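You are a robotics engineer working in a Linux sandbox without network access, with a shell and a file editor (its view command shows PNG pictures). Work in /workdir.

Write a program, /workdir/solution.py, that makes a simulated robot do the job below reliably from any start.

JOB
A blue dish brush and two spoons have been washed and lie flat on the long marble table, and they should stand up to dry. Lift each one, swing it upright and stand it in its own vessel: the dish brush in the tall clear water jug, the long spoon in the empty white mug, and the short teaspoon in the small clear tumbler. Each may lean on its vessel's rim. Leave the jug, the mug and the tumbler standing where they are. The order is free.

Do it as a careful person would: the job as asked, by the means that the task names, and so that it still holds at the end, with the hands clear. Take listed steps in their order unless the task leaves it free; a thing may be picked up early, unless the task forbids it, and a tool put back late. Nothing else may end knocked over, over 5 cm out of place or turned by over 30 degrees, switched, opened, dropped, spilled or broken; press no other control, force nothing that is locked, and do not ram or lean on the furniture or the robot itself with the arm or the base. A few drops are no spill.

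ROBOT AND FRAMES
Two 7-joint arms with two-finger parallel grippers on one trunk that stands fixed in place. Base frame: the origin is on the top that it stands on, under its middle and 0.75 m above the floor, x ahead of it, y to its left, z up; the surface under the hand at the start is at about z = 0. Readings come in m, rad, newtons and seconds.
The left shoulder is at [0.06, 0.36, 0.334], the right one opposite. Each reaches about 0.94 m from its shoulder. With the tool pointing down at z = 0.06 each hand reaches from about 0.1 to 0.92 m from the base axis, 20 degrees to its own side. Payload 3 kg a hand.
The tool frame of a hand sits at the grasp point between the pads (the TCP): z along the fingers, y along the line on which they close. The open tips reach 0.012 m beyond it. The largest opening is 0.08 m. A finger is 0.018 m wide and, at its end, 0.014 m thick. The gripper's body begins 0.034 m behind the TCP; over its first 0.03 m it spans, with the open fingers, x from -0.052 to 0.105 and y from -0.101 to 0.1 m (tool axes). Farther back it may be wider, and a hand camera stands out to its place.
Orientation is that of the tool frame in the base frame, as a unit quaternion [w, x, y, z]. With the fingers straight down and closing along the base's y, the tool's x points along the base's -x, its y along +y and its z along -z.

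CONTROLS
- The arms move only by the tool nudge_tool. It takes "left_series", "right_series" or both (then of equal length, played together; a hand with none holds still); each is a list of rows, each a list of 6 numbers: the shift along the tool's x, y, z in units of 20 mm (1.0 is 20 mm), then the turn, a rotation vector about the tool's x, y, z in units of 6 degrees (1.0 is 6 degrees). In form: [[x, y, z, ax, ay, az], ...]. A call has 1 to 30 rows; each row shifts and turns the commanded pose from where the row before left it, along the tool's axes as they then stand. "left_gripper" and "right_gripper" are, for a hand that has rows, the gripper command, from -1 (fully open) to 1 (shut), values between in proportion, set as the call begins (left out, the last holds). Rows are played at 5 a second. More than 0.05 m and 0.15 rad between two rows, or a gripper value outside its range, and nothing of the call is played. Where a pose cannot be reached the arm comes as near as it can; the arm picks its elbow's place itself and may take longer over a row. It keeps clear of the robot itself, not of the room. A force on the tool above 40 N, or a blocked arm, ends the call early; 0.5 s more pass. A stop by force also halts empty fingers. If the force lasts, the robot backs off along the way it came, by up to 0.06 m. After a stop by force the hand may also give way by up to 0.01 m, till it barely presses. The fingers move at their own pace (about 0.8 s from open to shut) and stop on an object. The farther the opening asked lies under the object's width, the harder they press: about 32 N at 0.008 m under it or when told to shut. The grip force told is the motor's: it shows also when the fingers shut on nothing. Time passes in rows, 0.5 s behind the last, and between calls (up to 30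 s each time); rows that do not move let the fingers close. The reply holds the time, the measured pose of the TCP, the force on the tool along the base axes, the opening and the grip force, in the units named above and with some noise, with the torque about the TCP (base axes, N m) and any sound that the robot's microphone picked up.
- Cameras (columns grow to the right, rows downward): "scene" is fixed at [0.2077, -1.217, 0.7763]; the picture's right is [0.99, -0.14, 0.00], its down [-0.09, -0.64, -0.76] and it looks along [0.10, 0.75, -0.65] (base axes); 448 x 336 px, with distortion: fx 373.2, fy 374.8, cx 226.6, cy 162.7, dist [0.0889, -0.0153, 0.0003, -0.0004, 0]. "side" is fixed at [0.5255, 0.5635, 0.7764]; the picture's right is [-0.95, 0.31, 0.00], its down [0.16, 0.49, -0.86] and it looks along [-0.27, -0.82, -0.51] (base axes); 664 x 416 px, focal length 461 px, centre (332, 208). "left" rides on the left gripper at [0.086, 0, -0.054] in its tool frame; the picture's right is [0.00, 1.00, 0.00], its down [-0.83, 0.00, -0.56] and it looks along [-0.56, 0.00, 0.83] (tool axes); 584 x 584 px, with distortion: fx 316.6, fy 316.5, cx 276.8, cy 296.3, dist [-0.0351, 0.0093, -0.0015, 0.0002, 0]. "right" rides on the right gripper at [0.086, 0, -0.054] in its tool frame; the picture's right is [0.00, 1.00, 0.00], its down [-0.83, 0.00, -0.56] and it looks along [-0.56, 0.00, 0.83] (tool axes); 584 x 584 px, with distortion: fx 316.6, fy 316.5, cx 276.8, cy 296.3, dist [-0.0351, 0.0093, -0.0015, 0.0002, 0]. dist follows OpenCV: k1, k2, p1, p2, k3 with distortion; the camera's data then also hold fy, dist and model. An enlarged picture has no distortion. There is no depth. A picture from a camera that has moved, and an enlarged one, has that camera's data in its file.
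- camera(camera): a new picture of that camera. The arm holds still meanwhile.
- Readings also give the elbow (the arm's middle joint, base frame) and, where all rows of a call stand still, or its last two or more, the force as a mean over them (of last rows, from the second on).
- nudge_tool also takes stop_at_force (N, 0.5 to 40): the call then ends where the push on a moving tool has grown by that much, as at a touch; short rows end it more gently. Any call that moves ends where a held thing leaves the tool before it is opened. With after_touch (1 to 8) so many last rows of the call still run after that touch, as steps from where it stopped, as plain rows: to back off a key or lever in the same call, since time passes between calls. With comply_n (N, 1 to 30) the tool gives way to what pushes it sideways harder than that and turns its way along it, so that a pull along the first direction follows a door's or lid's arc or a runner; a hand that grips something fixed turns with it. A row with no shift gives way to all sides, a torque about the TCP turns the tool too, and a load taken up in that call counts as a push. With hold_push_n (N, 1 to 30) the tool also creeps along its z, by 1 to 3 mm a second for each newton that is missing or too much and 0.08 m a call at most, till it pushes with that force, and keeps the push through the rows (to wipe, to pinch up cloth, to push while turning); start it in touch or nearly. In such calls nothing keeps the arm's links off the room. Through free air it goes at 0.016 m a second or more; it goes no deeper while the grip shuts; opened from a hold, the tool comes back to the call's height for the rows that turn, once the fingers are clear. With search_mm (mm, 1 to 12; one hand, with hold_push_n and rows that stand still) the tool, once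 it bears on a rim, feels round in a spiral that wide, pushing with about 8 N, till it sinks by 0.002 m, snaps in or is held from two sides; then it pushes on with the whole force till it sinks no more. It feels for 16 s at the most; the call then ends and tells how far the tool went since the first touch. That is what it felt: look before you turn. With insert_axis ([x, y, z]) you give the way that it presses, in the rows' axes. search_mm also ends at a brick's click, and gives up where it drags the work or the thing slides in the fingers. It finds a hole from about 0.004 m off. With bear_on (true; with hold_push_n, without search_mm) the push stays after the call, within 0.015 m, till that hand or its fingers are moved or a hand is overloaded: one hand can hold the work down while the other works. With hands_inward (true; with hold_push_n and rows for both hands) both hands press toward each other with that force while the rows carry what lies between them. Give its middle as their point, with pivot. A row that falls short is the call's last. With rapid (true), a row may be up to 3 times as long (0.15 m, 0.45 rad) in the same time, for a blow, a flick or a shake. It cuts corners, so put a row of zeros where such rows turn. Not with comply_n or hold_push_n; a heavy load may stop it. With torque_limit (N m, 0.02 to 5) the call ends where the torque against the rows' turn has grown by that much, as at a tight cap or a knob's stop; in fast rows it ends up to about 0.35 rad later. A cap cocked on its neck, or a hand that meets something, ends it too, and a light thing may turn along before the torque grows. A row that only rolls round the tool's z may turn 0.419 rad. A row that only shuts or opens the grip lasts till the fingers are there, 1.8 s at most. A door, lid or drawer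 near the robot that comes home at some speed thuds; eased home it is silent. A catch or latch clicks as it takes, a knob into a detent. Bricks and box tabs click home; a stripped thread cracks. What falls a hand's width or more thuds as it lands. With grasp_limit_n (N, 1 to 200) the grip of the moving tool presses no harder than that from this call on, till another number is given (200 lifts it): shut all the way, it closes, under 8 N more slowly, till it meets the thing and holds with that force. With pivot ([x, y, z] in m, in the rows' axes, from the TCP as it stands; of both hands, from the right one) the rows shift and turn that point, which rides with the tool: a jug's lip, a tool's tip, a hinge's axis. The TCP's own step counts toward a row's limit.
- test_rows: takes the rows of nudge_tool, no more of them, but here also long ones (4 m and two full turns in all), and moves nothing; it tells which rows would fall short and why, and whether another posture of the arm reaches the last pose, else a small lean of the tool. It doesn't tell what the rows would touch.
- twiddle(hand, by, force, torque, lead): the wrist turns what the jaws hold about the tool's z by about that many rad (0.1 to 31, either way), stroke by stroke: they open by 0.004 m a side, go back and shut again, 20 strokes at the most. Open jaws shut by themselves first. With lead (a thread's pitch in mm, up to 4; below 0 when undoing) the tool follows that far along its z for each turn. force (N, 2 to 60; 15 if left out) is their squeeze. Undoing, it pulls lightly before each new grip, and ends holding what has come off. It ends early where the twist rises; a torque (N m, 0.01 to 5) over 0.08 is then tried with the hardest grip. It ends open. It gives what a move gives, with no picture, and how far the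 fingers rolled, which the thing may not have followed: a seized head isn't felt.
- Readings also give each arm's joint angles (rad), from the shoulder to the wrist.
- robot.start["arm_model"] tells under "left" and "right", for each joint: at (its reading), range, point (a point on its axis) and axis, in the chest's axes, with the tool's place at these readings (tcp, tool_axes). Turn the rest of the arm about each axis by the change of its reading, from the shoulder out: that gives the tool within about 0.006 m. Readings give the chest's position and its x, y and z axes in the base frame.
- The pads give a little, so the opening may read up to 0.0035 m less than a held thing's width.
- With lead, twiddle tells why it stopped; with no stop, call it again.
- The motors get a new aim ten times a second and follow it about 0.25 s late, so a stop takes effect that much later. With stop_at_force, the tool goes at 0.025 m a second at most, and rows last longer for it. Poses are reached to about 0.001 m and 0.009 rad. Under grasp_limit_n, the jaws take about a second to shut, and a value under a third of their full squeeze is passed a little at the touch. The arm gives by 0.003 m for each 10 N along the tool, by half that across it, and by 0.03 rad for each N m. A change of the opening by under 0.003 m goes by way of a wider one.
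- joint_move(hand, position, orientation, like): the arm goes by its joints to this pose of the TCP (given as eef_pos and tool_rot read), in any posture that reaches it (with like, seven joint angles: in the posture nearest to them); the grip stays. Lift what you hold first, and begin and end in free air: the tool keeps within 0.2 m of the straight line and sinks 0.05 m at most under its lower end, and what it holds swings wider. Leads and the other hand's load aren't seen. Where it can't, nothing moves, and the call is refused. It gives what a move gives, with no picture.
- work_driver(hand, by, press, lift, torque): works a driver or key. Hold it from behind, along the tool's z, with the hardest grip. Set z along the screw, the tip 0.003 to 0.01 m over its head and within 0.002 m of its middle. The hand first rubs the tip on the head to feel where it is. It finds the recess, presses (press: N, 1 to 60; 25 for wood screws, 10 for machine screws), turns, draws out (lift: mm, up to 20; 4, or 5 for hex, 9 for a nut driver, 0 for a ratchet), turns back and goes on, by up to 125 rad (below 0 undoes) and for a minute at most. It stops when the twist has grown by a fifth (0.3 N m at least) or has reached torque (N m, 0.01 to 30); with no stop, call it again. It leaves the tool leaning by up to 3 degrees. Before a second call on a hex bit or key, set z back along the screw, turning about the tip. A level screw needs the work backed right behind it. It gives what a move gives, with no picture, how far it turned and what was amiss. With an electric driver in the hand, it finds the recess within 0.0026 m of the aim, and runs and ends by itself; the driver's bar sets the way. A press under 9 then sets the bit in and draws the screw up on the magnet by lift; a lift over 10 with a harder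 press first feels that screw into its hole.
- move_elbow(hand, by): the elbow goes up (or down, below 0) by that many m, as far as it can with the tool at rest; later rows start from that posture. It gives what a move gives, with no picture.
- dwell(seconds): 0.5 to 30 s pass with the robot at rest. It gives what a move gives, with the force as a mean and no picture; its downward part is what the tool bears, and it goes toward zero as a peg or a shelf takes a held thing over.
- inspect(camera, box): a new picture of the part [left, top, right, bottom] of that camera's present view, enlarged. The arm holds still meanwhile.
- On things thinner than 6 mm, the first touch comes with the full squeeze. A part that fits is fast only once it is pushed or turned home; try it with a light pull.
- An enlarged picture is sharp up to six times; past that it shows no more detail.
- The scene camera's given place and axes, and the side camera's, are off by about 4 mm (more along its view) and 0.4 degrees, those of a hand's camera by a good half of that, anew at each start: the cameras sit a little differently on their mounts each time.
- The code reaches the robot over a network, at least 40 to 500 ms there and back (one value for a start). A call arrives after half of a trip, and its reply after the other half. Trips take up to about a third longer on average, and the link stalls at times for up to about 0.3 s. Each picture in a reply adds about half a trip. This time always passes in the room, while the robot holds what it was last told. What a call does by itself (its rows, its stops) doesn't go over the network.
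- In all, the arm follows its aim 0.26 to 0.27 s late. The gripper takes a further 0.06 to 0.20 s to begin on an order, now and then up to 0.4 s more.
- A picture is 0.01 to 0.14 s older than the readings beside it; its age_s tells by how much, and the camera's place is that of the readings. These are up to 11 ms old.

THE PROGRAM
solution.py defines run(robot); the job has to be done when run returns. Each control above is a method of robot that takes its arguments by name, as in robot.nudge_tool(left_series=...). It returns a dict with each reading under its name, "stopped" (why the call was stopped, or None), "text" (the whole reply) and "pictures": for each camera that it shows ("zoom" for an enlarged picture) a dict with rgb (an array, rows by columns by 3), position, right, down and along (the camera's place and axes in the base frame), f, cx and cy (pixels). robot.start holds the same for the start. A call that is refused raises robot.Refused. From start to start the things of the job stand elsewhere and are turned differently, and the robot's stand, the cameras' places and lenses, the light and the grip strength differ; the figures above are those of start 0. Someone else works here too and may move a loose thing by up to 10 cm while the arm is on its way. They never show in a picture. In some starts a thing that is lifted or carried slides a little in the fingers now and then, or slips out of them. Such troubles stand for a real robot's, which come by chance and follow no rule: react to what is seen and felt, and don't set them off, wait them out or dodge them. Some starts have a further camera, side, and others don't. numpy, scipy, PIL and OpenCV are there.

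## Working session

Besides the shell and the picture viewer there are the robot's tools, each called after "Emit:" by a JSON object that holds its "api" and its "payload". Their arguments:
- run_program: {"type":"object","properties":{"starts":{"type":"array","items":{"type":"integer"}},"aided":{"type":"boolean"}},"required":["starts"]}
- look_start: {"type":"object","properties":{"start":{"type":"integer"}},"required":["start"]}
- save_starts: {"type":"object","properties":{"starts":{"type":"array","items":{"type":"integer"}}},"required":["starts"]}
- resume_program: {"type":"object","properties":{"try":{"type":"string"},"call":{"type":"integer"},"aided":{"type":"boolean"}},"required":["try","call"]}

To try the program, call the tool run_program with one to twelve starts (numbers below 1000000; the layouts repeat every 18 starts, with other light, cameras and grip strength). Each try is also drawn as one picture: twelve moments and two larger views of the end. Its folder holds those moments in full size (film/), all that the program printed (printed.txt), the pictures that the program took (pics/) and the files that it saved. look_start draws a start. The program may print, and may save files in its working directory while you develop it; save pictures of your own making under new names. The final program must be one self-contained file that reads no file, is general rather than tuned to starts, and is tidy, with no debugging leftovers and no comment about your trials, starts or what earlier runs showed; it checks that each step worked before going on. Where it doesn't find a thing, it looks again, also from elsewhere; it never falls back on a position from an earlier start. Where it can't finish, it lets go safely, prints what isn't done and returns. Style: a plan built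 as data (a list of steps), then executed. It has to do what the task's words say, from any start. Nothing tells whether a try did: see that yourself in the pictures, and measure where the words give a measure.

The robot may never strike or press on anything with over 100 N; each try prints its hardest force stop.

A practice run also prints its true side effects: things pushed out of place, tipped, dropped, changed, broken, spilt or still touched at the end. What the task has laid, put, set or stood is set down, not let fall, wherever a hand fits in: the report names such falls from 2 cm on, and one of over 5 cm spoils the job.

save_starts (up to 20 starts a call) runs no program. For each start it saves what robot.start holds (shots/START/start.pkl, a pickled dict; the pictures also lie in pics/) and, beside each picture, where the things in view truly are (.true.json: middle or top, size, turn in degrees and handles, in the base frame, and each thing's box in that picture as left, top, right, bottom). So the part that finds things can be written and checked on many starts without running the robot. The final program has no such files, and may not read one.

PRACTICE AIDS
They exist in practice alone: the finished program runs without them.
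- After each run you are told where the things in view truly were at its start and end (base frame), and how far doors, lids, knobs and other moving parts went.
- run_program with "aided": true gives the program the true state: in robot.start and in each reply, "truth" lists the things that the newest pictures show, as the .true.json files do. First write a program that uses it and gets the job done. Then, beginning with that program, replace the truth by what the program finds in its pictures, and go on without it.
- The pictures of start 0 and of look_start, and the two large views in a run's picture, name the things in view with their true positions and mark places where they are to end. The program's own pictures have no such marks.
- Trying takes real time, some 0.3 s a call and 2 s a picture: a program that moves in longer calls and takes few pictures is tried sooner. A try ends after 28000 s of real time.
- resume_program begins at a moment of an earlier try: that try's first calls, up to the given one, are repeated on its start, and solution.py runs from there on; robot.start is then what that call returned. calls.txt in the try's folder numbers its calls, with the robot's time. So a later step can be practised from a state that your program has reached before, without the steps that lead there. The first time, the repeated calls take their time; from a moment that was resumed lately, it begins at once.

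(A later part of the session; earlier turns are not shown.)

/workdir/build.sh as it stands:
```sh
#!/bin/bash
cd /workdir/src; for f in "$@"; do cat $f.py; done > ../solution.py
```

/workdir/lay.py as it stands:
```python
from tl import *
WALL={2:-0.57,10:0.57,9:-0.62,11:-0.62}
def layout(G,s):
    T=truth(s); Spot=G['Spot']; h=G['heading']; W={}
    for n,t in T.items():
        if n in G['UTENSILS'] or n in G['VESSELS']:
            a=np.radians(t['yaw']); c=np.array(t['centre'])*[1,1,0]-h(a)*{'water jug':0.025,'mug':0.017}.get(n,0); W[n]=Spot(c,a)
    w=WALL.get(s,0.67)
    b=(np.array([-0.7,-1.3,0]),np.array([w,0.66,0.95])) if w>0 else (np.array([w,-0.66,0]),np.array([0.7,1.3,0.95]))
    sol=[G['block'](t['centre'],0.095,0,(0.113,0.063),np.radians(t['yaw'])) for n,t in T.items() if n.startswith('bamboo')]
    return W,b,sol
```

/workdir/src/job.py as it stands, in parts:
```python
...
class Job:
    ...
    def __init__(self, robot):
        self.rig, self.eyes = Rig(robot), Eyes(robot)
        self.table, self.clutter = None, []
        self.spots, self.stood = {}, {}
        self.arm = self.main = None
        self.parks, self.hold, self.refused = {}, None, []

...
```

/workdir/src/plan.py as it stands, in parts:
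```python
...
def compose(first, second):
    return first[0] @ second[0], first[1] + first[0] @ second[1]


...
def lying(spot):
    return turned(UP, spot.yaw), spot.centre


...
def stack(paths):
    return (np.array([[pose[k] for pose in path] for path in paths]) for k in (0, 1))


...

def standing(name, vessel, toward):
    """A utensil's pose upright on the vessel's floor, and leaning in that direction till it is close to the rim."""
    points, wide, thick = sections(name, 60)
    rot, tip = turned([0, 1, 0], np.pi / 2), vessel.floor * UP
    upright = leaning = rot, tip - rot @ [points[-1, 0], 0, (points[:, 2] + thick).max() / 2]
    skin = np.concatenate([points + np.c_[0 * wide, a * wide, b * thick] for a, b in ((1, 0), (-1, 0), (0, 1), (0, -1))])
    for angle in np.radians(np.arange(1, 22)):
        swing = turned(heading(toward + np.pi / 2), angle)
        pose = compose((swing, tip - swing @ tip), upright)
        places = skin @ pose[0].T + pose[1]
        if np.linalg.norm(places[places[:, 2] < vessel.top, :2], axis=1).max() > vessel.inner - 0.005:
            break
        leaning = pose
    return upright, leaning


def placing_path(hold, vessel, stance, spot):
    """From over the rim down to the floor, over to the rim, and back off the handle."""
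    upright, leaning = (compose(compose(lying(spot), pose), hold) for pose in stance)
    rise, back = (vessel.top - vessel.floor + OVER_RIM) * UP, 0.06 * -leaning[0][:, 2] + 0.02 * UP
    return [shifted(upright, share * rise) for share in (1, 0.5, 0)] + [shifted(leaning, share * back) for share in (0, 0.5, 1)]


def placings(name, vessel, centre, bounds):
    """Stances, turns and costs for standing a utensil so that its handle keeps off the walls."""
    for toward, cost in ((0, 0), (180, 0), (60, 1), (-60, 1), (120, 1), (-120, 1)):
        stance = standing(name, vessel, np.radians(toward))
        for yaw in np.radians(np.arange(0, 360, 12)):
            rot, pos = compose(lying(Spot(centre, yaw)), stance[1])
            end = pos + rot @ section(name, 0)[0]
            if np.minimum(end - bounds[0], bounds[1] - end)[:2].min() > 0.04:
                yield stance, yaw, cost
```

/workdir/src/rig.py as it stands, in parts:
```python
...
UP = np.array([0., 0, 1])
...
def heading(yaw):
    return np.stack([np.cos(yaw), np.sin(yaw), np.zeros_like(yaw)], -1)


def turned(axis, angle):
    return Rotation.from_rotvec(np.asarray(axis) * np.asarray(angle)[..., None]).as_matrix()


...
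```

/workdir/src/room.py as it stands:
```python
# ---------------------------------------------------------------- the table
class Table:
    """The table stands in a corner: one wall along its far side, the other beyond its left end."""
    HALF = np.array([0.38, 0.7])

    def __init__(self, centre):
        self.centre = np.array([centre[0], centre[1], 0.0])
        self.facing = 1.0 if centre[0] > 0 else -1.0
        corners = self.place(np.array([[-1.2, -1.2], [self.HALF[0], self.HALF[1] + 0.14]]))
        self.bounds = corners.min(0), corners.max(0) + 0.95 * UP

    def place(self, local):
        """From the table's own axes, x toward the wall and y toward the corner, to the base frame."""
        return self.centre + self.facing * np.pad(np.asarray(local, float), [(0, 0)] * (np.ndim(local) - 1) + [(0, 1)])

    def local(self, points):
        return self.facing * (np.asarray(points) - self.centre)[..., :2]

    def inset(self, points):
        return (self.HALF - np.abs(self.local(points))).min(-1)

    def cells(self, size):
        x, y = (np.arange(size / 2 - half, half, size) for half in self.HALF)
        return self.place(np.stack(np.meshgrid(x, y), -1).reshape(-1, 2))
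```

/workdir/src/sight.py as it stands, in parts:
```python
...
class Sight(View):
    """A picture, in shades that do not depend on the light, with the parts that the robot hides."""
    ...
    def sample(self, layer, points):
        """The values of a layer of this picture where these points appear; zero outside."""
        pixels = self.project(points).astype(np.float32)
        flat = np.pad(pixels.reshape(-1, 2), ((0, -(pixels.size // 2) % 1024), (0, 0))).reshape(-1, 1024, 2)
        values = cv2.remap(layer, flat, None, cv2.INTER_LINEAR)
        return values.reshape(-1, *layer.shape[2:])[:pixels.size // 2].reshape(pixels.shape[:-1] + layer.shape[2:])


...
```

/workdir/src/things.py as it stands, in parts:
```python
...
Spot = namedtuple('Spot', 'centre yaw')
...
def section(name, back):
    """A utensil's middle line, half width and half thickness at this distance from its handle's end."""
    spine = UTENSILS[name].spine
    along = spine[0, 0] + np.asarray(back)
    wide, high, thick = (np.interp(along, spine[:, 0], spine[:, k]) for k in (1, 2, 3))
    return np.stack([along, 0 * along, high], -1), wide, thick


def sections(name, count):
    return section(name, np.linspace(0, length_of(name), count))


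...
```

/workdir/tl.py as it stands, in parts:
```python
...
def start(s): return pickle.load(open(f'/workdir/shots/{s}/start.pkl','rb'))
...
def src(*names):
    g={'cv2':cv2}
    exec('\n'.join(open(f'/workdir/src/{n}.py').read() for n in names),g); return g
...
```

```bash
kill -- -$(cat /tmp/bash_jobs.1000/b892329b56b3/pid); cd /workdir; cat > an12.py <<'EOF'
from lay import *
G=src('kin','cam','body','rig','things','room','sight'); globals().update(G)
for s in (0,1,3,5,7,8,14,10,2,9,11):
    S=start(s); si={c:Sight(p,c,S) for c,p in S['pictures'].items()}; w=WALL.get(s,0.67)
    y,z=np.meshgrid(np.arange(-1,1,0.004),np.arange(0.12,0.6,0.004)); out=[]
    for a,b in (('left','right'),('scene','side'),('scene','left'),('side','right')):
        best=[]
        for d in np.arange(-0.03,0.12,0.004):
            P=np.stack([0*y+w+np.sign(w)*d,y,z],-1); m=(si[a].sample(si[a].shown,P)>.99)&(si[b].sample(si[b].shown,P)>.99)
            if m.sum()<1500: continue
            A,B=(si[k].sample(si[k].tint,P) for k in(a,b)); A,B=(x-cv2.GaussianBlur(x,(0,0),5) for x in(A,B))
            best.append((round(float((A[m]*B[m]).sum()/np.sqrt((A[m]**2).sum()*(B[m]**2).sum())),2),round(float(d),3)))
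        if best: out.append(max(best))
    print(s,out)
EOF
python3 an12.py
```

```text
0 [(0.19, 0.082), (0.68, 0.03), (0.65, 0.03), (0.64, 0.03)]
1 [(0.68, 0.03), (0.47, 0.026)]
3 [(0.88, 0.03), (0.59, 0.038), (0.72, 0.038), (0.73, 0.034)]
5 [(0.83, 0.034), (0.0, -0.03), (0.01, -0.03), (0.86, 0.026)]
7 [(0.85, 0.03), (0.84, 0.03), (0.83, 0.022), (0.84, 0.034)]
8 [(0.82, 0.03), (0.12, 0.034), (0.16, 0.038), (0.66, 0.026)]
14 [(0.74, 0.034), (0.72, 0.03), (0.8, 0.026), (0.8, 0.034)]
10 [(0.34, 0.058), (0.49, 0.026), (0.56, 0.034), (0.5, 0.022)]
2 [(0.32, 0.026)]
9 [(0.26, 0.034)]
11 [(0.7, 0.026)]bash: kill: (-2418) - No such process
```

```bash
cd /workdir; tail -2 /tmp/o1 | cut -c1-700
python3 - <<'EOF'
s=open('src/room.py').read()
s=s.replace("[self.HALF[0], self.HALF[1] + 0.14]","self.HALF + [0.028, 0.15]")
open('src/room.py','w').write(s)
s=open('src/job.py').read()
s=s.replace("self.parks, self.hold, self.refused = {}, None, []","self.parks, self.hold, self.refused, self.retreat = {}, None, [], []")
open('src/job.py','w').write(s)
EOF
python3 -m cProfile -s tottime mock.py -v 5 | cut -c1-200 | head -60
```

```text
[0 0s] table [0.29 0.12 0.  ] right {'left': array([ 0.  , -0.7 ,  0.  ,  2.25,  0.  ,  1.55,  0.  ]), 'right': array([-0.6 , -0.7 ,  0.  ,  2.25,  0.  ,  1.55,  0.  ])}
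[0 1s] table [0.29 0.12 0.  ] [array([ 0.41 ,  0.1  ,  0.095,  0.   ,  0.116,  0.066, -1.623]), array([ 0.585,  0.17 ,  0.095,  0.   ,  0.116,  0.066, -1.536]), array([0.45, 0.62, 0.27, 0.  , 0.22, 0.
[0 1s] -- lift spoon
[0 13s] shift right spoon (0.007, 0.085, 0.0, 1.0, 0.0) Spot(centre=array([0.109, 0.131, 0.   ]), yaw=np.float64(2.600540585471551)) 2.1181
[0 13s] lift right spoon (0.0, 0.036, 0.785, 1.0, 0.0) 2.5598
[0 13s] -- bring spoon
[0 13s] place 1.398 [-0.706 -0.77   1.1    2.557  0.492  1.038  1.249]
[0 14s] off 0.0
[0 14s] -- lower spoon
[0 14s] floor -0.0007
[0 14s] -- release spoon
[0 14s] -- lift dish brush
setback: there is no room to grip the dish brush
[0 32s] -- lift teaspoon
[0 43s] shift right teaspoon (0.016, 0.064, 0.0, 1.0, 0.0) Spot(centre=array([ 0.242, -0.053,  0.   ]), yaw=np.float64(1.5358897417550101)) 2.1708
[0 43s] lift right teaspoon (0.0, 0.028, 0.785, 1.0, 0.0) 3.7632
[0 43s] -- bring teaspoon
[0 44s] place 2.5953 [-0.731  0.746  1.522  2.097 -0.745  1.398 -2.82 ]
[0 44s] off 0.0
[0 44s] -- lower teaspoon
[0 44s] floor -0.0007
[0 44s] -- release teaspoon
[0 44s] -- lift dish brush
[0 52s] shift right dish brush (0.567, 0.085, -0.175, -1.0, 0.0) Spot(centre=array([ 0.247, -0.308,  0.   ]), yaw=np.float64(-1.58824961931484)) 3.6235
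[0 53s] lift right dish brush (0.0, 0.028, 0.785, 1.0, 0.0) 2.6439
[0 54s] -- bring dish brush
[0 54s] place 1.5234 [-1.605  1.098  2.164  1.999 -0.872  1.788  0.01 ]
[0 55s] off 0.0
[0 55s] -- lower dish brush
[0 55s] floor -0.0007
[0 55s] -- release dish brush
5 done 3 {'j': 84, 'c': 33, 'n': 74} 55s  [] 
         13841702 function calls (13826656 primitive calls) in 56.041 seconds

   Ordered by: internal time

   ncalls  tottime  percall  cumtime  percall filename:lineno(function)
    77154    9.010    0.000    9.010    0.000 <string>:189(block_distance)
    21589    5.634    0.000    8.206    0.000 <string>:28(link_frames)
   227732    5.373    0.000    5.373    0.000 {method 'reduce' of 'numpy.ufunc' objects}
    10131    5.135    0.001    5.794    0.001 <string>:179(cross_distance)
    32444    3.431    0.000    6.438    0.000 <string>:173(rod_distance)
     3882    2.526    0.001   13.884    0.004 <string>:85(follow)
     5088    2.350    0.000   17.805    0.003 <string>:210(fixed_gap)
     3377    1.743    0.001   18.276    0.005 <string>:232(gap)
   269989    1.687    0.000    1.994    0.000 shape_base.py:380(stack)
    15528    1.369    0.000    1.639    0.000 _linalg.py:382(solve)
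    37958    1.336    0.000    3.255    0.000 numeric.py:1556(cross)
      166    1.228    0.007    1.732    0.010 <string>:51(postures)
    57499    0.677    0.000    0.923    0.000 _index_tricks_impl.py:344(__getitem__)
    39608    0.621    0.000    2.735    0.000 _linalg.py:2623(norm)
   228062    0.609    0.000    0.944    0.000 numeric.py:1420(normalize_axis_tuple)
     1711    0.575    0.000    0.575    0.000 {built-in method numpy._core._multiarray_umath.c_einsum}
   360817    0.451    0.000    0.451    0.000 {built-in method numpy.array}
   113874    0.435    0.000    1.576    0.000 numeric.py:1482(moveaxis)
    29695    0.360    0.000    0.378    0.000 <string>:313(turned)
    23351    0.336    0.000    0.527    0.000 function_base.py:26(linspace)
    21956    0.333    0.000    0.333    0.000 <string>:170(<genexpr>)
        4    0.317    0.079   45.778   11.445 <string>:957(shifting_way)
    34154    0.311    0.000    0.311    0.000 _methods.py:98(_clip)
```

```bash
cd /workdir; python3 - <<'EOF'
s=open('src/plan.py').read()
a=s.index("def standing("); b=s.index("def placing_path")
s=s[:a]+'''def leanings(name, vessel, toward):
    """A utensil's poses on the middle of the vessel's floor, from upright to leaning that way close to the rim."""
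    points, wide, thick = sections(name, 60)
    rot, tip = turned([0, 1, 0], np.pi / 2), vessel.floor * UP
    poses = [(rot, tip - rot @ [points[-1, 0], 0, (points[:, 2] + thick).max() / 2])]
    skin = np.concatenate([points + np.c_[0 * wide, a * wide, b * thick] for a, b in ((1, 0), (-1, 0), (0, 1), (0, -1))])
    for angle in np.radians(np.arange(1, 22)):
        swing = turned(heading(toward + np.pi / 2), angle)
        pose = compose((swing, tip - swing @ tip), poses[0])
        places = skin @ pose[0].T + pose[1]
        if np.linalg.norm(places[places[:, 2] < vessel.top, :2], axis=1).max() > vessel.inner - 0.005:
            break
        poses.append(pose)
    return poses


'''+s[b:]
a=s.index("    for toward, cost in ((0, 0)")
s=s[:a]+'''    for toward, cost in ((0, 0), (180, 0), (60, 1), (-60, 1), (120, 1), (-120, 1)):
        poses = leanings(name, vessel, np.radians(toward))
        for yaw in np.radians(np.arange(0, 360, 12)):
            rot, pos = compose(lying(Spot(centre, yaw)), poses[-1])
            end = pos + rot @ section(name, 0)[0]
            if np.minimum(end - bounds[0], bounds[1] - end)[:2].min() > 0.05:
                yield (poses[0], poses[-1]), yaw, cost
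                yield (poses[int(0.6 * len(poses))], poses[-1]), yaw, cost + 1


'''
open('src/plan.py','w').write(s)
EOF
timeout 500 python3 mock.py 4 9 1 | cut -c1-400; ./build.sh kin cam body rig things plan room sight dev eyes_truth job main
```

```text
4 done 3 {'j': 65, 'c': 30, 'n': 65} 23s shift right spoon (0.282, 0.103, 0.0, 1.0, 0.0)  | shift left brush (0.022, 0.11, 0.0, 1.0, 0.0)  [] 
9 done 2 {'j': 35, 'c': 18, 'n': 36} 25s  ['NOT DONE teaspoon', 'setback: there is no room to grip the teaspoon'] 
1 done 2 {'j': 45, 'c': 21, 'n': 45} 33s shift right brush (0.272, 0.11, -0.175, 1.0, 0.0)  ['NOT DONE teaspoon', 'setback: there is no room to grip the teaspoon'] 
```

Emit:
{"api": "run_program", "payload": {"starts": [34,36], "aided": true}}

```text
start 34: the program crashed; ended at 121 s after 81 calls; force stops 0; side effects: brush is still touched; picture: runs/016_start34/film.png
truly, at the start (base frame, m): dish brush middle [0.144, -0.763, 0.02], turned -82.0 degrees; water jug middle [0.369, -0.808, 0.105], turned -168.0 degrees; spoon middle [0.079, -0.18, 0.009], turned 178.0 degrees; mug middle [0.559, -0.716, 0.048], turned -126.0 degrees; teaspoon middle [0.208, -0.373, 0.007], turned 143.0 degrees; tumbler middle [0.301, -0.557, 0.046], turned -145.0 degrees; bamboo lid middle [0.585, -0.13, 0.085], turned -88.0 degrees; bamboo lid middle [0.41, -0.2, 0.085], turned -93.0 degrees; tissue middle [0.407, -0.2, 0.068]; tissue box middle [0.585, -0.13, 0.041], turned -88.0 degrees; tissue box middle [0.41, -0.2, 0.041], turned -93.0 degrees; tissue refill pack middle [0.57, 0.12, 0.025]
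truly, at the end (base frame, m): dish brush middle [0.156, -0.803, 0.236], turned -95.0 degrees; water jug middle [0.369, -0.808, 0.105], turned -168.0 degrees; spoon middle [0.566, -0.672, 0.098], turned -84.0 degrees; mug middle [0.559, -0.716, 0.048], turned -126.0 degrees; teaspoon middle [0.208, -0.373, 0.007], turned 143.0 degrees; tumbler middle [0.301, -0.557, 0.046], turned -145.0 degrees
[2 5s] table [ 0.29 -0.18  0.  ] right {'left': array([ 0.  , -0.7 ,  0.  ,  2.25,  0.  ,  1.55,  0.  ]), 'right': array([-2.  , -0.7 ,  0.  ,  2.25,  0.  ,  1.55,  0.  ])}
[25 51s] boxes [array([0.297, 0.05 , 0.113, 0.065, 1.571]), array([ 0.125, -0.019,  0.115,  0.065,  1.512])]
[25 51s] table [ 0.29 -0.18  0.  ] [array([ 0.41 , -0.2  ,  0.095,  0.   ,  0.116,  0.066, -1.623]), array([ 0.585, -0.13 ,  0.095,  0.   ,  0.116,  0.066, -1.536]), array([0.45, 0.32, 0.27, 0.  , 0.22, 0.22, 0.  ])]
[25 51s] -- lift spoon
[25 52s] lift right spoon (0.0, 0.036, 0.785, 1.0, 0.0) 3.2182
[43 84s] hold spoon back 0.039 pitch 44.0 x -0.0049 y 0.0010 tilt 1
[43 84s] -- bring spoon
[43 85s] place 1.5108 [ 0.886  0.792 -1.433  2.251  0.283  0.364  0.895]
[52 106s] hold spoon back 0.038 pitch 44.2 x -0.0056 y 0.0003 tilt 89
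[53 106s] off 0.0004
[54 108s] -- lower spoon
[56 118s] floor -0.003
[57 119s] -- release spoon
[62 131s] -- lift dish brush
[62 132s] lift right dish brush (1.2, 0.028, 0.785, 1.0, -0.209) 4.9485
[81 175s] hold dish brush back 0.032 pitch 45.2 x -0.0016 y 0.0004 tilt 2
[81 175s] -- bring dish brush
setback: there is no room for the hand over the water jug
Traceback (most recent call last):
  File "solution.py", line 1189, in run
    step(job, name, vessel)
    ~~~~^^^^^^^^^^^^^^^^^^^
  File "solution.py", line 1135, in bring
    raise Setback(f'there is no room for the hand over the {vessel}')
<run_path>.Setback: there is no room for the hand over the water jug

During handling of the above exception, another exception occurred:

Traceback (most recent call last):
  File "solution.py", line 1192, in run
    job.recover(name, (*setback.args, None)[1])
    ~~~~~~~~~~~^^^^^^^^^^^^^^^^^^^^^^^^^^^^^^^^
  File "solution.py", line 1170, in recover
    raise RuntimeError('held')
RuntimeError: held

start 36: the program crashed; ended at 143 s after 81 calls; force stops 0; side effects: brush is still touched; picture: runs/016_start36/film.png
truly, at the start (base frame, m): dish brush middle [0.211, -0.695, 0.02], turned -42.0 degrees; water jug middle [0.461, -0.672, 0.105], turned 49.0 degrees; spoon middle [0.222, -0.05, 0.009], turned 9.0 degrees; mug middle [0.61, -0.465, 0.048], turned 72.0 degrees; teaspoon middle [0.167, -0.152, 0.007], turned 26.0 degrees; tumbler middle [0.413, -0.396, 0.046], turned -134.0 degrees; bamboo lid middle [0.585, -0.03, 0.085], turned -88.0 degrees; bamboo lid middle [0.41, -0.1, 0.085], turned -93.0 degrees; tissue middle [0.407, -0.1, 0.068]
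truly, at the end (base frame, m): dish brush middle [0.24, -0.728, 0.236], turned -29.0 degrees; water jug middle [0.461, -0.672, 0.105], turned 49.0 degrees; spoon middle [0.243, -0.015, 0.009], turned -66.0 degrees; mug middle [0.61, -0.465, 0.048], turned 72.0 degrees; teaspoon middle [0.167, -0.152, 0.007], turned 26.0 degrees; tumbler middle [0.413, -0.396, 0.046], turned -134.0 degrees
[2 4s] table [ 0.28 -0.08  0.  ] right {'left': array([ 0.  , -0.7 ,  0.  ,  2.25,  0.  ,  1.55,  0.  ]), 'right': array([-1.6 , -0.7 ,  0.  ,  2.25,  0.  ,  1.55,  0.  ])}
[26 55s] boxes [array([0.3  , 0.053, 0.067, 0.116, 0.04 ]), array([ 0.127, -0.018,  0.115,  0.066,  1.525]), array([-0.353, -0.37 ,  0.033,  0.03 ,  1.571]), array([-0.35 , -0.637,  0.065,  0.033,  1.571])]
[26 55s] table [ 0.29 -0.08  0.  ] [array([ 0.41 , -0.1  ,  0.095,  0.   ,  0.116,  0.066, -1.623]), array([ 0.585, -0.03 ,  0.095,  0.   ,  0.116,  0.066, -1.536]), array([0.45, 0.42, 0.27, 0.  , 0.22, 0.22, 0.  ])]
[26 55s] -- lift spoon
[26 67s] shift right spoon (0.257, 0.085, -0.175, -1.0, 0.0) Spot(centre=array([ 0.242, -0.015,  0.   ]), yaw=np.float64(-1.1519173063162575)) 1.9713
[42 107s] lift right spoon (0.0, 0.036, 0.785, 1.0, 0.0) 2.592
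setback: the fingers came down on something beside the spoon
[62 174s] -- lift dish brush
[62 174s] lift right dish brush (1.2, 0.028, 0.785, 1.0, 0.209) 4.9404
[81 218s] hold dish brush back 0.030 pitch 45.2 x -0.0019 y -0.0018 tilt 2
[81 218s] -- bring dish brush
setback: there is no room for the hand over the water jug
Traceback (most recent call last):
  File "solution.py", line 1189, in run
    step(job, name, vessel)
    ~~~~^^^^^^^^^^^^^^^^^^^
  File "solution.py", line 1135, in bring
    raise Setback(f'there is no room for the hand over the {vessel}')
<run_path>.Setback: there is no room for the hand over the water jug

During handling of the above exception, another exception occurred:

Traceback (most recent call last):
  File "solution.py", line 1192, in run
    job.recover(name, (*setback.args, None)[1])
    ~~~~~~~~~~~^^^^^^^^^^^^^^^^^^^^^^^^^^^^^^^^
  File "solution.py", line 1170, in recover
    raise RuntimeError('held')
RuntimeError: held
```

```bash
cd /workdir; ls; wc -l src/*.py; cat build.sh
```

```text
an10.py
an11.py
an12.py
an4.py
an5.py
an6.py
an7.py
an8.py
an9.py
bound.pkl
build.sh
lay.py
mock.py
pics
runs
shots
solution.py
src
start0
tl.py
  163 src/body.py
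   33 src/cam.py
   25 src/dev.py
   27 src/exp1.py
   19 src/exp10.py
   16 src/exp2.py
   16 src/exp3.py
   80 src/exp4.py
   18 src/exp5.py
   26 src/exp6.py
   25 src/exp7.py
   46 src/exp8.py
   17 src/exp9.py
   40 src/expb.py
   30 src/expc.py
   51 src/expp.py
   23 src/eyes_truth.py
  361 src/job.py
   95 src/kin.py
   21 src/main.py
  158 src/plan.py
  128 src/rig.py
   26 src/room.py
  106 src/sight.py
   57 src/things.py
 1607 total
#!/bin/bash
cd /workdir/src; for f in "$@"; do cat $f.py; done > ../solution.py
```

```bash
cd /workdir; cat src/things.py src/plan.py
```

```text
# ---------------------------------------------------------------- the things of the job
# A utensil's frame: x toward its bowl or head, z up as it lies, the origin on the table under its middle.
# spine: place along x, half width, height of the middle, half thickness. grips: distances from the handle's end, best first.
# droop: the angle to the fingers at which it comes to rest when it hangs from them.
Utensil = namedtuple('Utensil', 'spine grips opening droop')
SPOON_SPINE = np.array([
    (-0.0945, 0.003, 0.003, 0.002), (-0.090, 0.0057, 0.003, 0.002), (-0.070, 0.0057, 0.003, 0.002), (-0.050, 0.0052, 0.005, 0.002),
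    (-0.030, 0.0045, 0.009, 0.002), (0.000, 0.0035, 0.015, 0.002), (0.025, 0.0028, 0.017, 0.002), (0.032, 0.004, 0.015, 0.002),
    (0.037, 0.0105, 0.012, 0.004), (0.046, 0.0168, 0.009, 0.006), (0.062, 0.0197, 0.007, 0.007), (0.078, 0.0165, 0.009, 0.006),
    (0.089, 0.0100, 0.012, 0.003), (0.0945, 0.002, 0.014, 0.002)])
BRUSH_SPINE = np.array([
    (-0.124, 0.004, 0.007, 0.004), (-0.115, 0.011, 0.007, 0.007), (-0.080, 0.012, 0.009, 0.008), (-0.045, 0.011, 0.014, 0.008),
    (0.000, 0.009, 0.024, 0.007), (0.025, 0.008, 0.029, 0.006), (0.050, 0.009, 0.033, 0.006), (0.075, 0.011, 0.033, 0.006),
    (0.084, 0.019, 0.020, 0.019), (0.099, 0.025, 0.020, 0.019), (0.114, 0.019, 0.020, 0.019), (0.124, 0.005, 0.015, 0.012)])
UTENSILS = {'dish brush': Utensil(BRUSH_SPINE, (0.028, 0.02), 0.05, 0.0),
            'spoon': Utensil(SPOON_SPINE, (0.036, 0.022), 0.034, 0.2),
            'teaspoon': Utensil(SPOON_SPINE * 0.74, (0.028, 0.017), 0.03, 0.2)}
# Heights of the rim and the floor, radii of the opening and the body, the handle's reach from the axis.
Vessel = namedtuple('Vessel', 'top floor inner outer handle')
VESSELS = {'water jug': Vessel(0.21, 0.008, 0.047, 0.061, 0.115), 'mug': Vessel(0.095, 0.01, 0.036, 0.04, 0.078),
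           'tumbler': Vessel(0.092, 0.014, 0.036, 0.04, 0.0)}
Spot = namedtuple('Spot', 'centre yaw')


def length_of(name):
    return np.ptp(UTENSILS[name].spine[:, 0])


def section(name, back):
    """A utensil's middle line, half width and half thickness at this distance from its handle's end."""
    spine = UTENSILS[name].spine
    along = spine[0, 0] + np.asarray(back)
    wide, high, thick = (np.interp(along, spine[:, 0], spine[:, k]) for k in (1, 2, 3))
    return np.stack([along, 0 * along, high], -1), wide, thick


def sections(name, count):
    return section(name, np.linspace(0, length_of(name), count))


def solids_of(name, spot):
    if name in VESSELS:
        vessel = VESSELS[name]
        if spot.yaw is None or not vessel.handle:
            return [block(spot.centre, vessel.top, vessel.outer), block(spot.centre, 0.9 * vessel.top, vessel.handle)]
        middle = spot.centre + heading(spot.yaw) * (vessel.handle - 0.012) / 2
        return [block(spot.centre, vessel.top, vessel.outer), block(middle, 0.92 * vessel.top, 0.012, ((vessel.handle - 0.012) / 2, 0), spot.yaw)]
    spine = UTENSILS[name].spine
    return [block(spot.centre, (spine[:, 2] + spine[:, 3]).max(), spine[:, 1].max(), (0.8 * spine[-1, 0], 0), spot.yaw)]


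def stood_solid(name, vessel, centre):
    """What a utensil can take up in its vessel, whichever way it leans."""
    slant = np.hypot(vessel.top - vessel.floor, 1.5 * vessel.inner)
    return block(centre, vessel.floor + length_of(name), vessel.inner * (1.5 * length_of(name) / slant - 0.5))


# ---------------------------------------------------------------- grasps and placings
# back: from the handle's end; tilt: of the fingers toward the bowl; side: 1 with the camera toward the bowl;
# skew: the turn that the closing fingers take out.
Grasp = namedtuple('Grasp', 'cost back tilt side skew')
Way = namedtuple('Way', 'cost first last poses index')
HOVER, OVER_RIM, SKIM = 0.05, 0.03, 0.005


def compose(first, second):
    return first[0] @ second[0], first[1] + first[0] @ second[1]


def inverse(pose):
    return pose[0].T, -pose[0].T @ pose[1]


def shifted(pose, by):
    return pose[0], pose[1] + by


def lying(spot):
    return turned(UP, spot.yaw), spot.centre


def hold_of(name, grasp, skew):
    """The tool's pose in the utensil's frame: the pads on the handle, or as low as the table lets them."""
    sin, cos = np.sin(grasp.tilt), np.cos(grasp.tilt)
    x, z = grasp.side * np.array([cos, 0, sin]), np.array([sin, 0, -cos])
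    point = section(name, grasp.back)[0]
    above = max(0.012 * cos + 0.009 * abs(sin) - point[2], 0.004)
    return compose((turned(UP, skew), point), (np.stack([x, np.cross(z, x), z], -1), above * UP))


def hanging(name, back, pitch, roll=0.0, pivot=(-0.007, 0, 0.009)):
    """The tool's pose in the frame of a utensil that hangs from the pads at this angle to the fingers."""
    sin, cos = np.sin(pitch), np.cos(pitch)
    rot = np.array([[sin, 0, cos], [0, -1, 0], [cos, 0, -sin]]) @ turned([1, 0, 0], roll)
    return inverse((rot, np.asarray(pivot) - rot @ section(name, back)[0]))


def load_of(name, hold):
    """Balls that fill a held utensil, in the tool's frame."""
    points, wide, thick = sections(name, 12)
    return np.c_[(points - hold[1]) @ hold[0], np.maximum(np.maximum(wide, thick), 0.006)]


def lifting_grasps(name):
    """Slanting fingers near the handle's end, where the utensil swings down between the pads as it is lifted."""
    return sorted(Grasp(0.6 * rank + (45 - tilt) / 8 + abs(skew) / 10, back, np.radians(tilt), 1, np.radians(skew))
                  for rank, back in enumerate(UTENSILS[name].grips) for tilt in (45, 38) for skew in (0, -12, 12))


def shifting_grasps(name):
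    length = length_of(name)
    widest = np.linspace(0, length, 60)[sections(name, 60)[1].argmax()]
    return [Grasp(abs(tilt) / 40 + abs(skew) / 15 + 3 * abs(back / length - 0.45) + (back == widest), back, np.radians(tilt), side, np.radians(skew))
            for back in [*np.linspace(0.012, 0.64 * length, 7), widest] for tilt in (0, -10, 10, -20, 20, -33, 33, -45, 45)
            for side in (1, -1) for skew in (0, -15, 15, -30, 30, -45, 45) if tilt * side > -25]


def opening_for(name, grasp):
    wide = section(name, grasp.back)[1]
    return min((2 * wide + 0.018 * abs(np.sin(grasp.skew))) / np.cos(grasp.skew) + 0.022, 0.08)


def stack(paths):
    return (np.array([[pose[k] for pose in path] for path in paths]) for k in (0, 1))


def room_along(space, paths, margin):
    """For each path of tool poses, the least gap round the hand."""
    rot, pos = stack(paths)
    return space.hand_gap(rot.reshape(-1, 3, 3), pos.reshape(-1, 3), margin).reshape(len(paths), -1).min(1)


def clear_ways(space, paths, margin, costs=0.0, most=40):
    """The cheapest ways for the arm to take the tool along one of these paths, best first."""
    if not paths:
        return []
    (rot, pos), room = stack(paths), room_along(space, paths, margin)
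    costs = costs + 100 * np.maximum(0.012 - room, 0)
    index = np.array([i for i in np.argsort(costs) if room[i] > 0][:150], int)
    track = postures(space.arm, rot[index, 0], pos[index, 0], ROLLS).reshape(-1, 1, 7)
    index = np.repeat(index, 4 * len(ROLLS))
    for k in range(1, pos.shape[1] + 1):
        keep = slack(track[:, -1]) > 0.1
        track, index = track[keep], index[keep]
        if k < pos.shape[1]:
            track = np.concatenate([track, follow(space.arm, track[:, -1], rot[index, k], pos[index, k])[:, None]], 1)
    strides = np.linalg.norm(np.diff(pos, axis=1), axis=-1) + 0.1 * np.linalg.norm(np.diff(rot, axis=1), axis=(-1, -2)) + 0.01
    strain = (np.abs(np.diff(track, axis=1)).max(-1) / strides[index]).max(1, initial=0)
    cost = costs[index] + 0.15 * strain + 3 * np.maximum(0.45 - slack(track).min(1), 0)
    cost += 0.4 * np.linalg.norm(track[:, 0] - space.q, axis=1)
    order, ways = [i for i in np.argsort(cost) if strain[i] < 14][:2500], []
    for part in np.split(np.array(order, int), range(80, len(order), 80)):
        gap = np.full(len(part), np.inf)
        for k in range(pos.shape[1])[::-1]:
            gap[gap > 0] = np.minimum(gap[gap > 0], space.gap(track[part[gap > 0], k], margin))
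        ways += [Way(cost[i] + 50 * max(min(room[index[i]], 0.02) - g, 0), track[i, 0], track[i, -1], paths[index[i]], index[i])
                 for i, g in zip(part, gap) if g > 0]
        if len(ways) >= most:
            break
    return sorted(ways, key=lambda way: way.cost)


def approaches(rot):
    """Offsets from which the fingers can come down on a handle: from above, or from a side too."""
    return [HOVER * UP] + [HOVER * (UP + heading(np.arctan2(rot[1, 1], rot[0, 1]) + turn)) for turn in np.arange(8) * np.pi / 4]


def lifting_paths(name, spot):
    """Paths from the top of the lift down to the handle, with their grasps and costs."""
    paths, grasps, costs = [], [], []
    for grasp in lifting_grasps(name):
        pose = compose(lying(spot), hold_of(name, grasp, grasp.skew))
        for rank, away in enumerate(approaches(pose[0])):
            top = away + (0.75 * length_of(name) - 0.02) * UP
            paths.append([shifted(pose, by) for by in (top, (top + away) / 2, away, away / 2, 0)])
            grasps.append(grasp)
            costs.append(grasp.cost + 0.7 * (rank > 0))
    return paths, grasps, np.array(costs)


def leanings(name, vessel, toward):
    """A utensil's poses on the middle of the vessel's floor, from upright to leaning that way close to the rim."""
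    points, wide, thick = sections(name, 60)
    rot, tip = turned([0, 1, 0], np.pi / 2), vessel.floor * UP
    poses = [(rot, tip - rot @ [points[-1, 0], 0, (points[:, 2] + thick).max() / 2])]
    skin = np.concatenate([points + np.c_[0 * wide, a * wide, b * thick] for a, b in ((1, 0), (-1, 0), (0, 1), (0, -1))])
    for angle in np.radians(np.arange(1, 22)):
        swing = turned(heading(toward + np.pi / 2), angle)
        pose = compose((swing, tip - swing @ tip), poses[0])
        places = skin @ pose[0].T + pose[1]
        if np.linalg.norm(places[places[:, 2] < vessel.top, :2], axis=1).max() > vessel.inner - 0.005:
            break
        poses.append(pose)
    return poses


def placing_path(hold, vessel, stance, spot):
    """From over the rim down to the floor, over to the rim, and back off the handle."""
    upright, leaning = (compose(compose(lying(spot), pose), hold) for pose in stance)
    rise, back = (vessel.top - vessel.floor + OVER_RIM) * UP, 0.06 * -leaning[0][:, 2] + 0.02 * UP
    return [shifted(upright, share * rise) for share in (1, 0.5, 0)] + [shifted(leaning, share * back) for share in (0, 0.5, 1)]


def placings(name, vessel, centre, bounds):
    """Stances, turns and costs for standing a utensil so that its handle keeps off the walls."""
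    for toward, cost in ((0, 0), (180, 0), (60, 1), (-60, 1), (120, 1), (-120, 1)):
        poses = leanings(name, vessel, np.radians(toward))
        for yaw in np.radians(np.arange(0, 360, 12)):
            rot, pos = compose(lying(Spot(centre, yaw)), poses[-1])
            end = pos + rot @ section(name, 0)[0]
            if np.minimum(end - bounds[0], bounds[1] - end)[:2].min() > 0.05:
                yield (poses[0], poses[-1]), yaw, cost
                yield (poses[int(0.6 * len(poses))], poses[-1]), yaw, cost + 1
```

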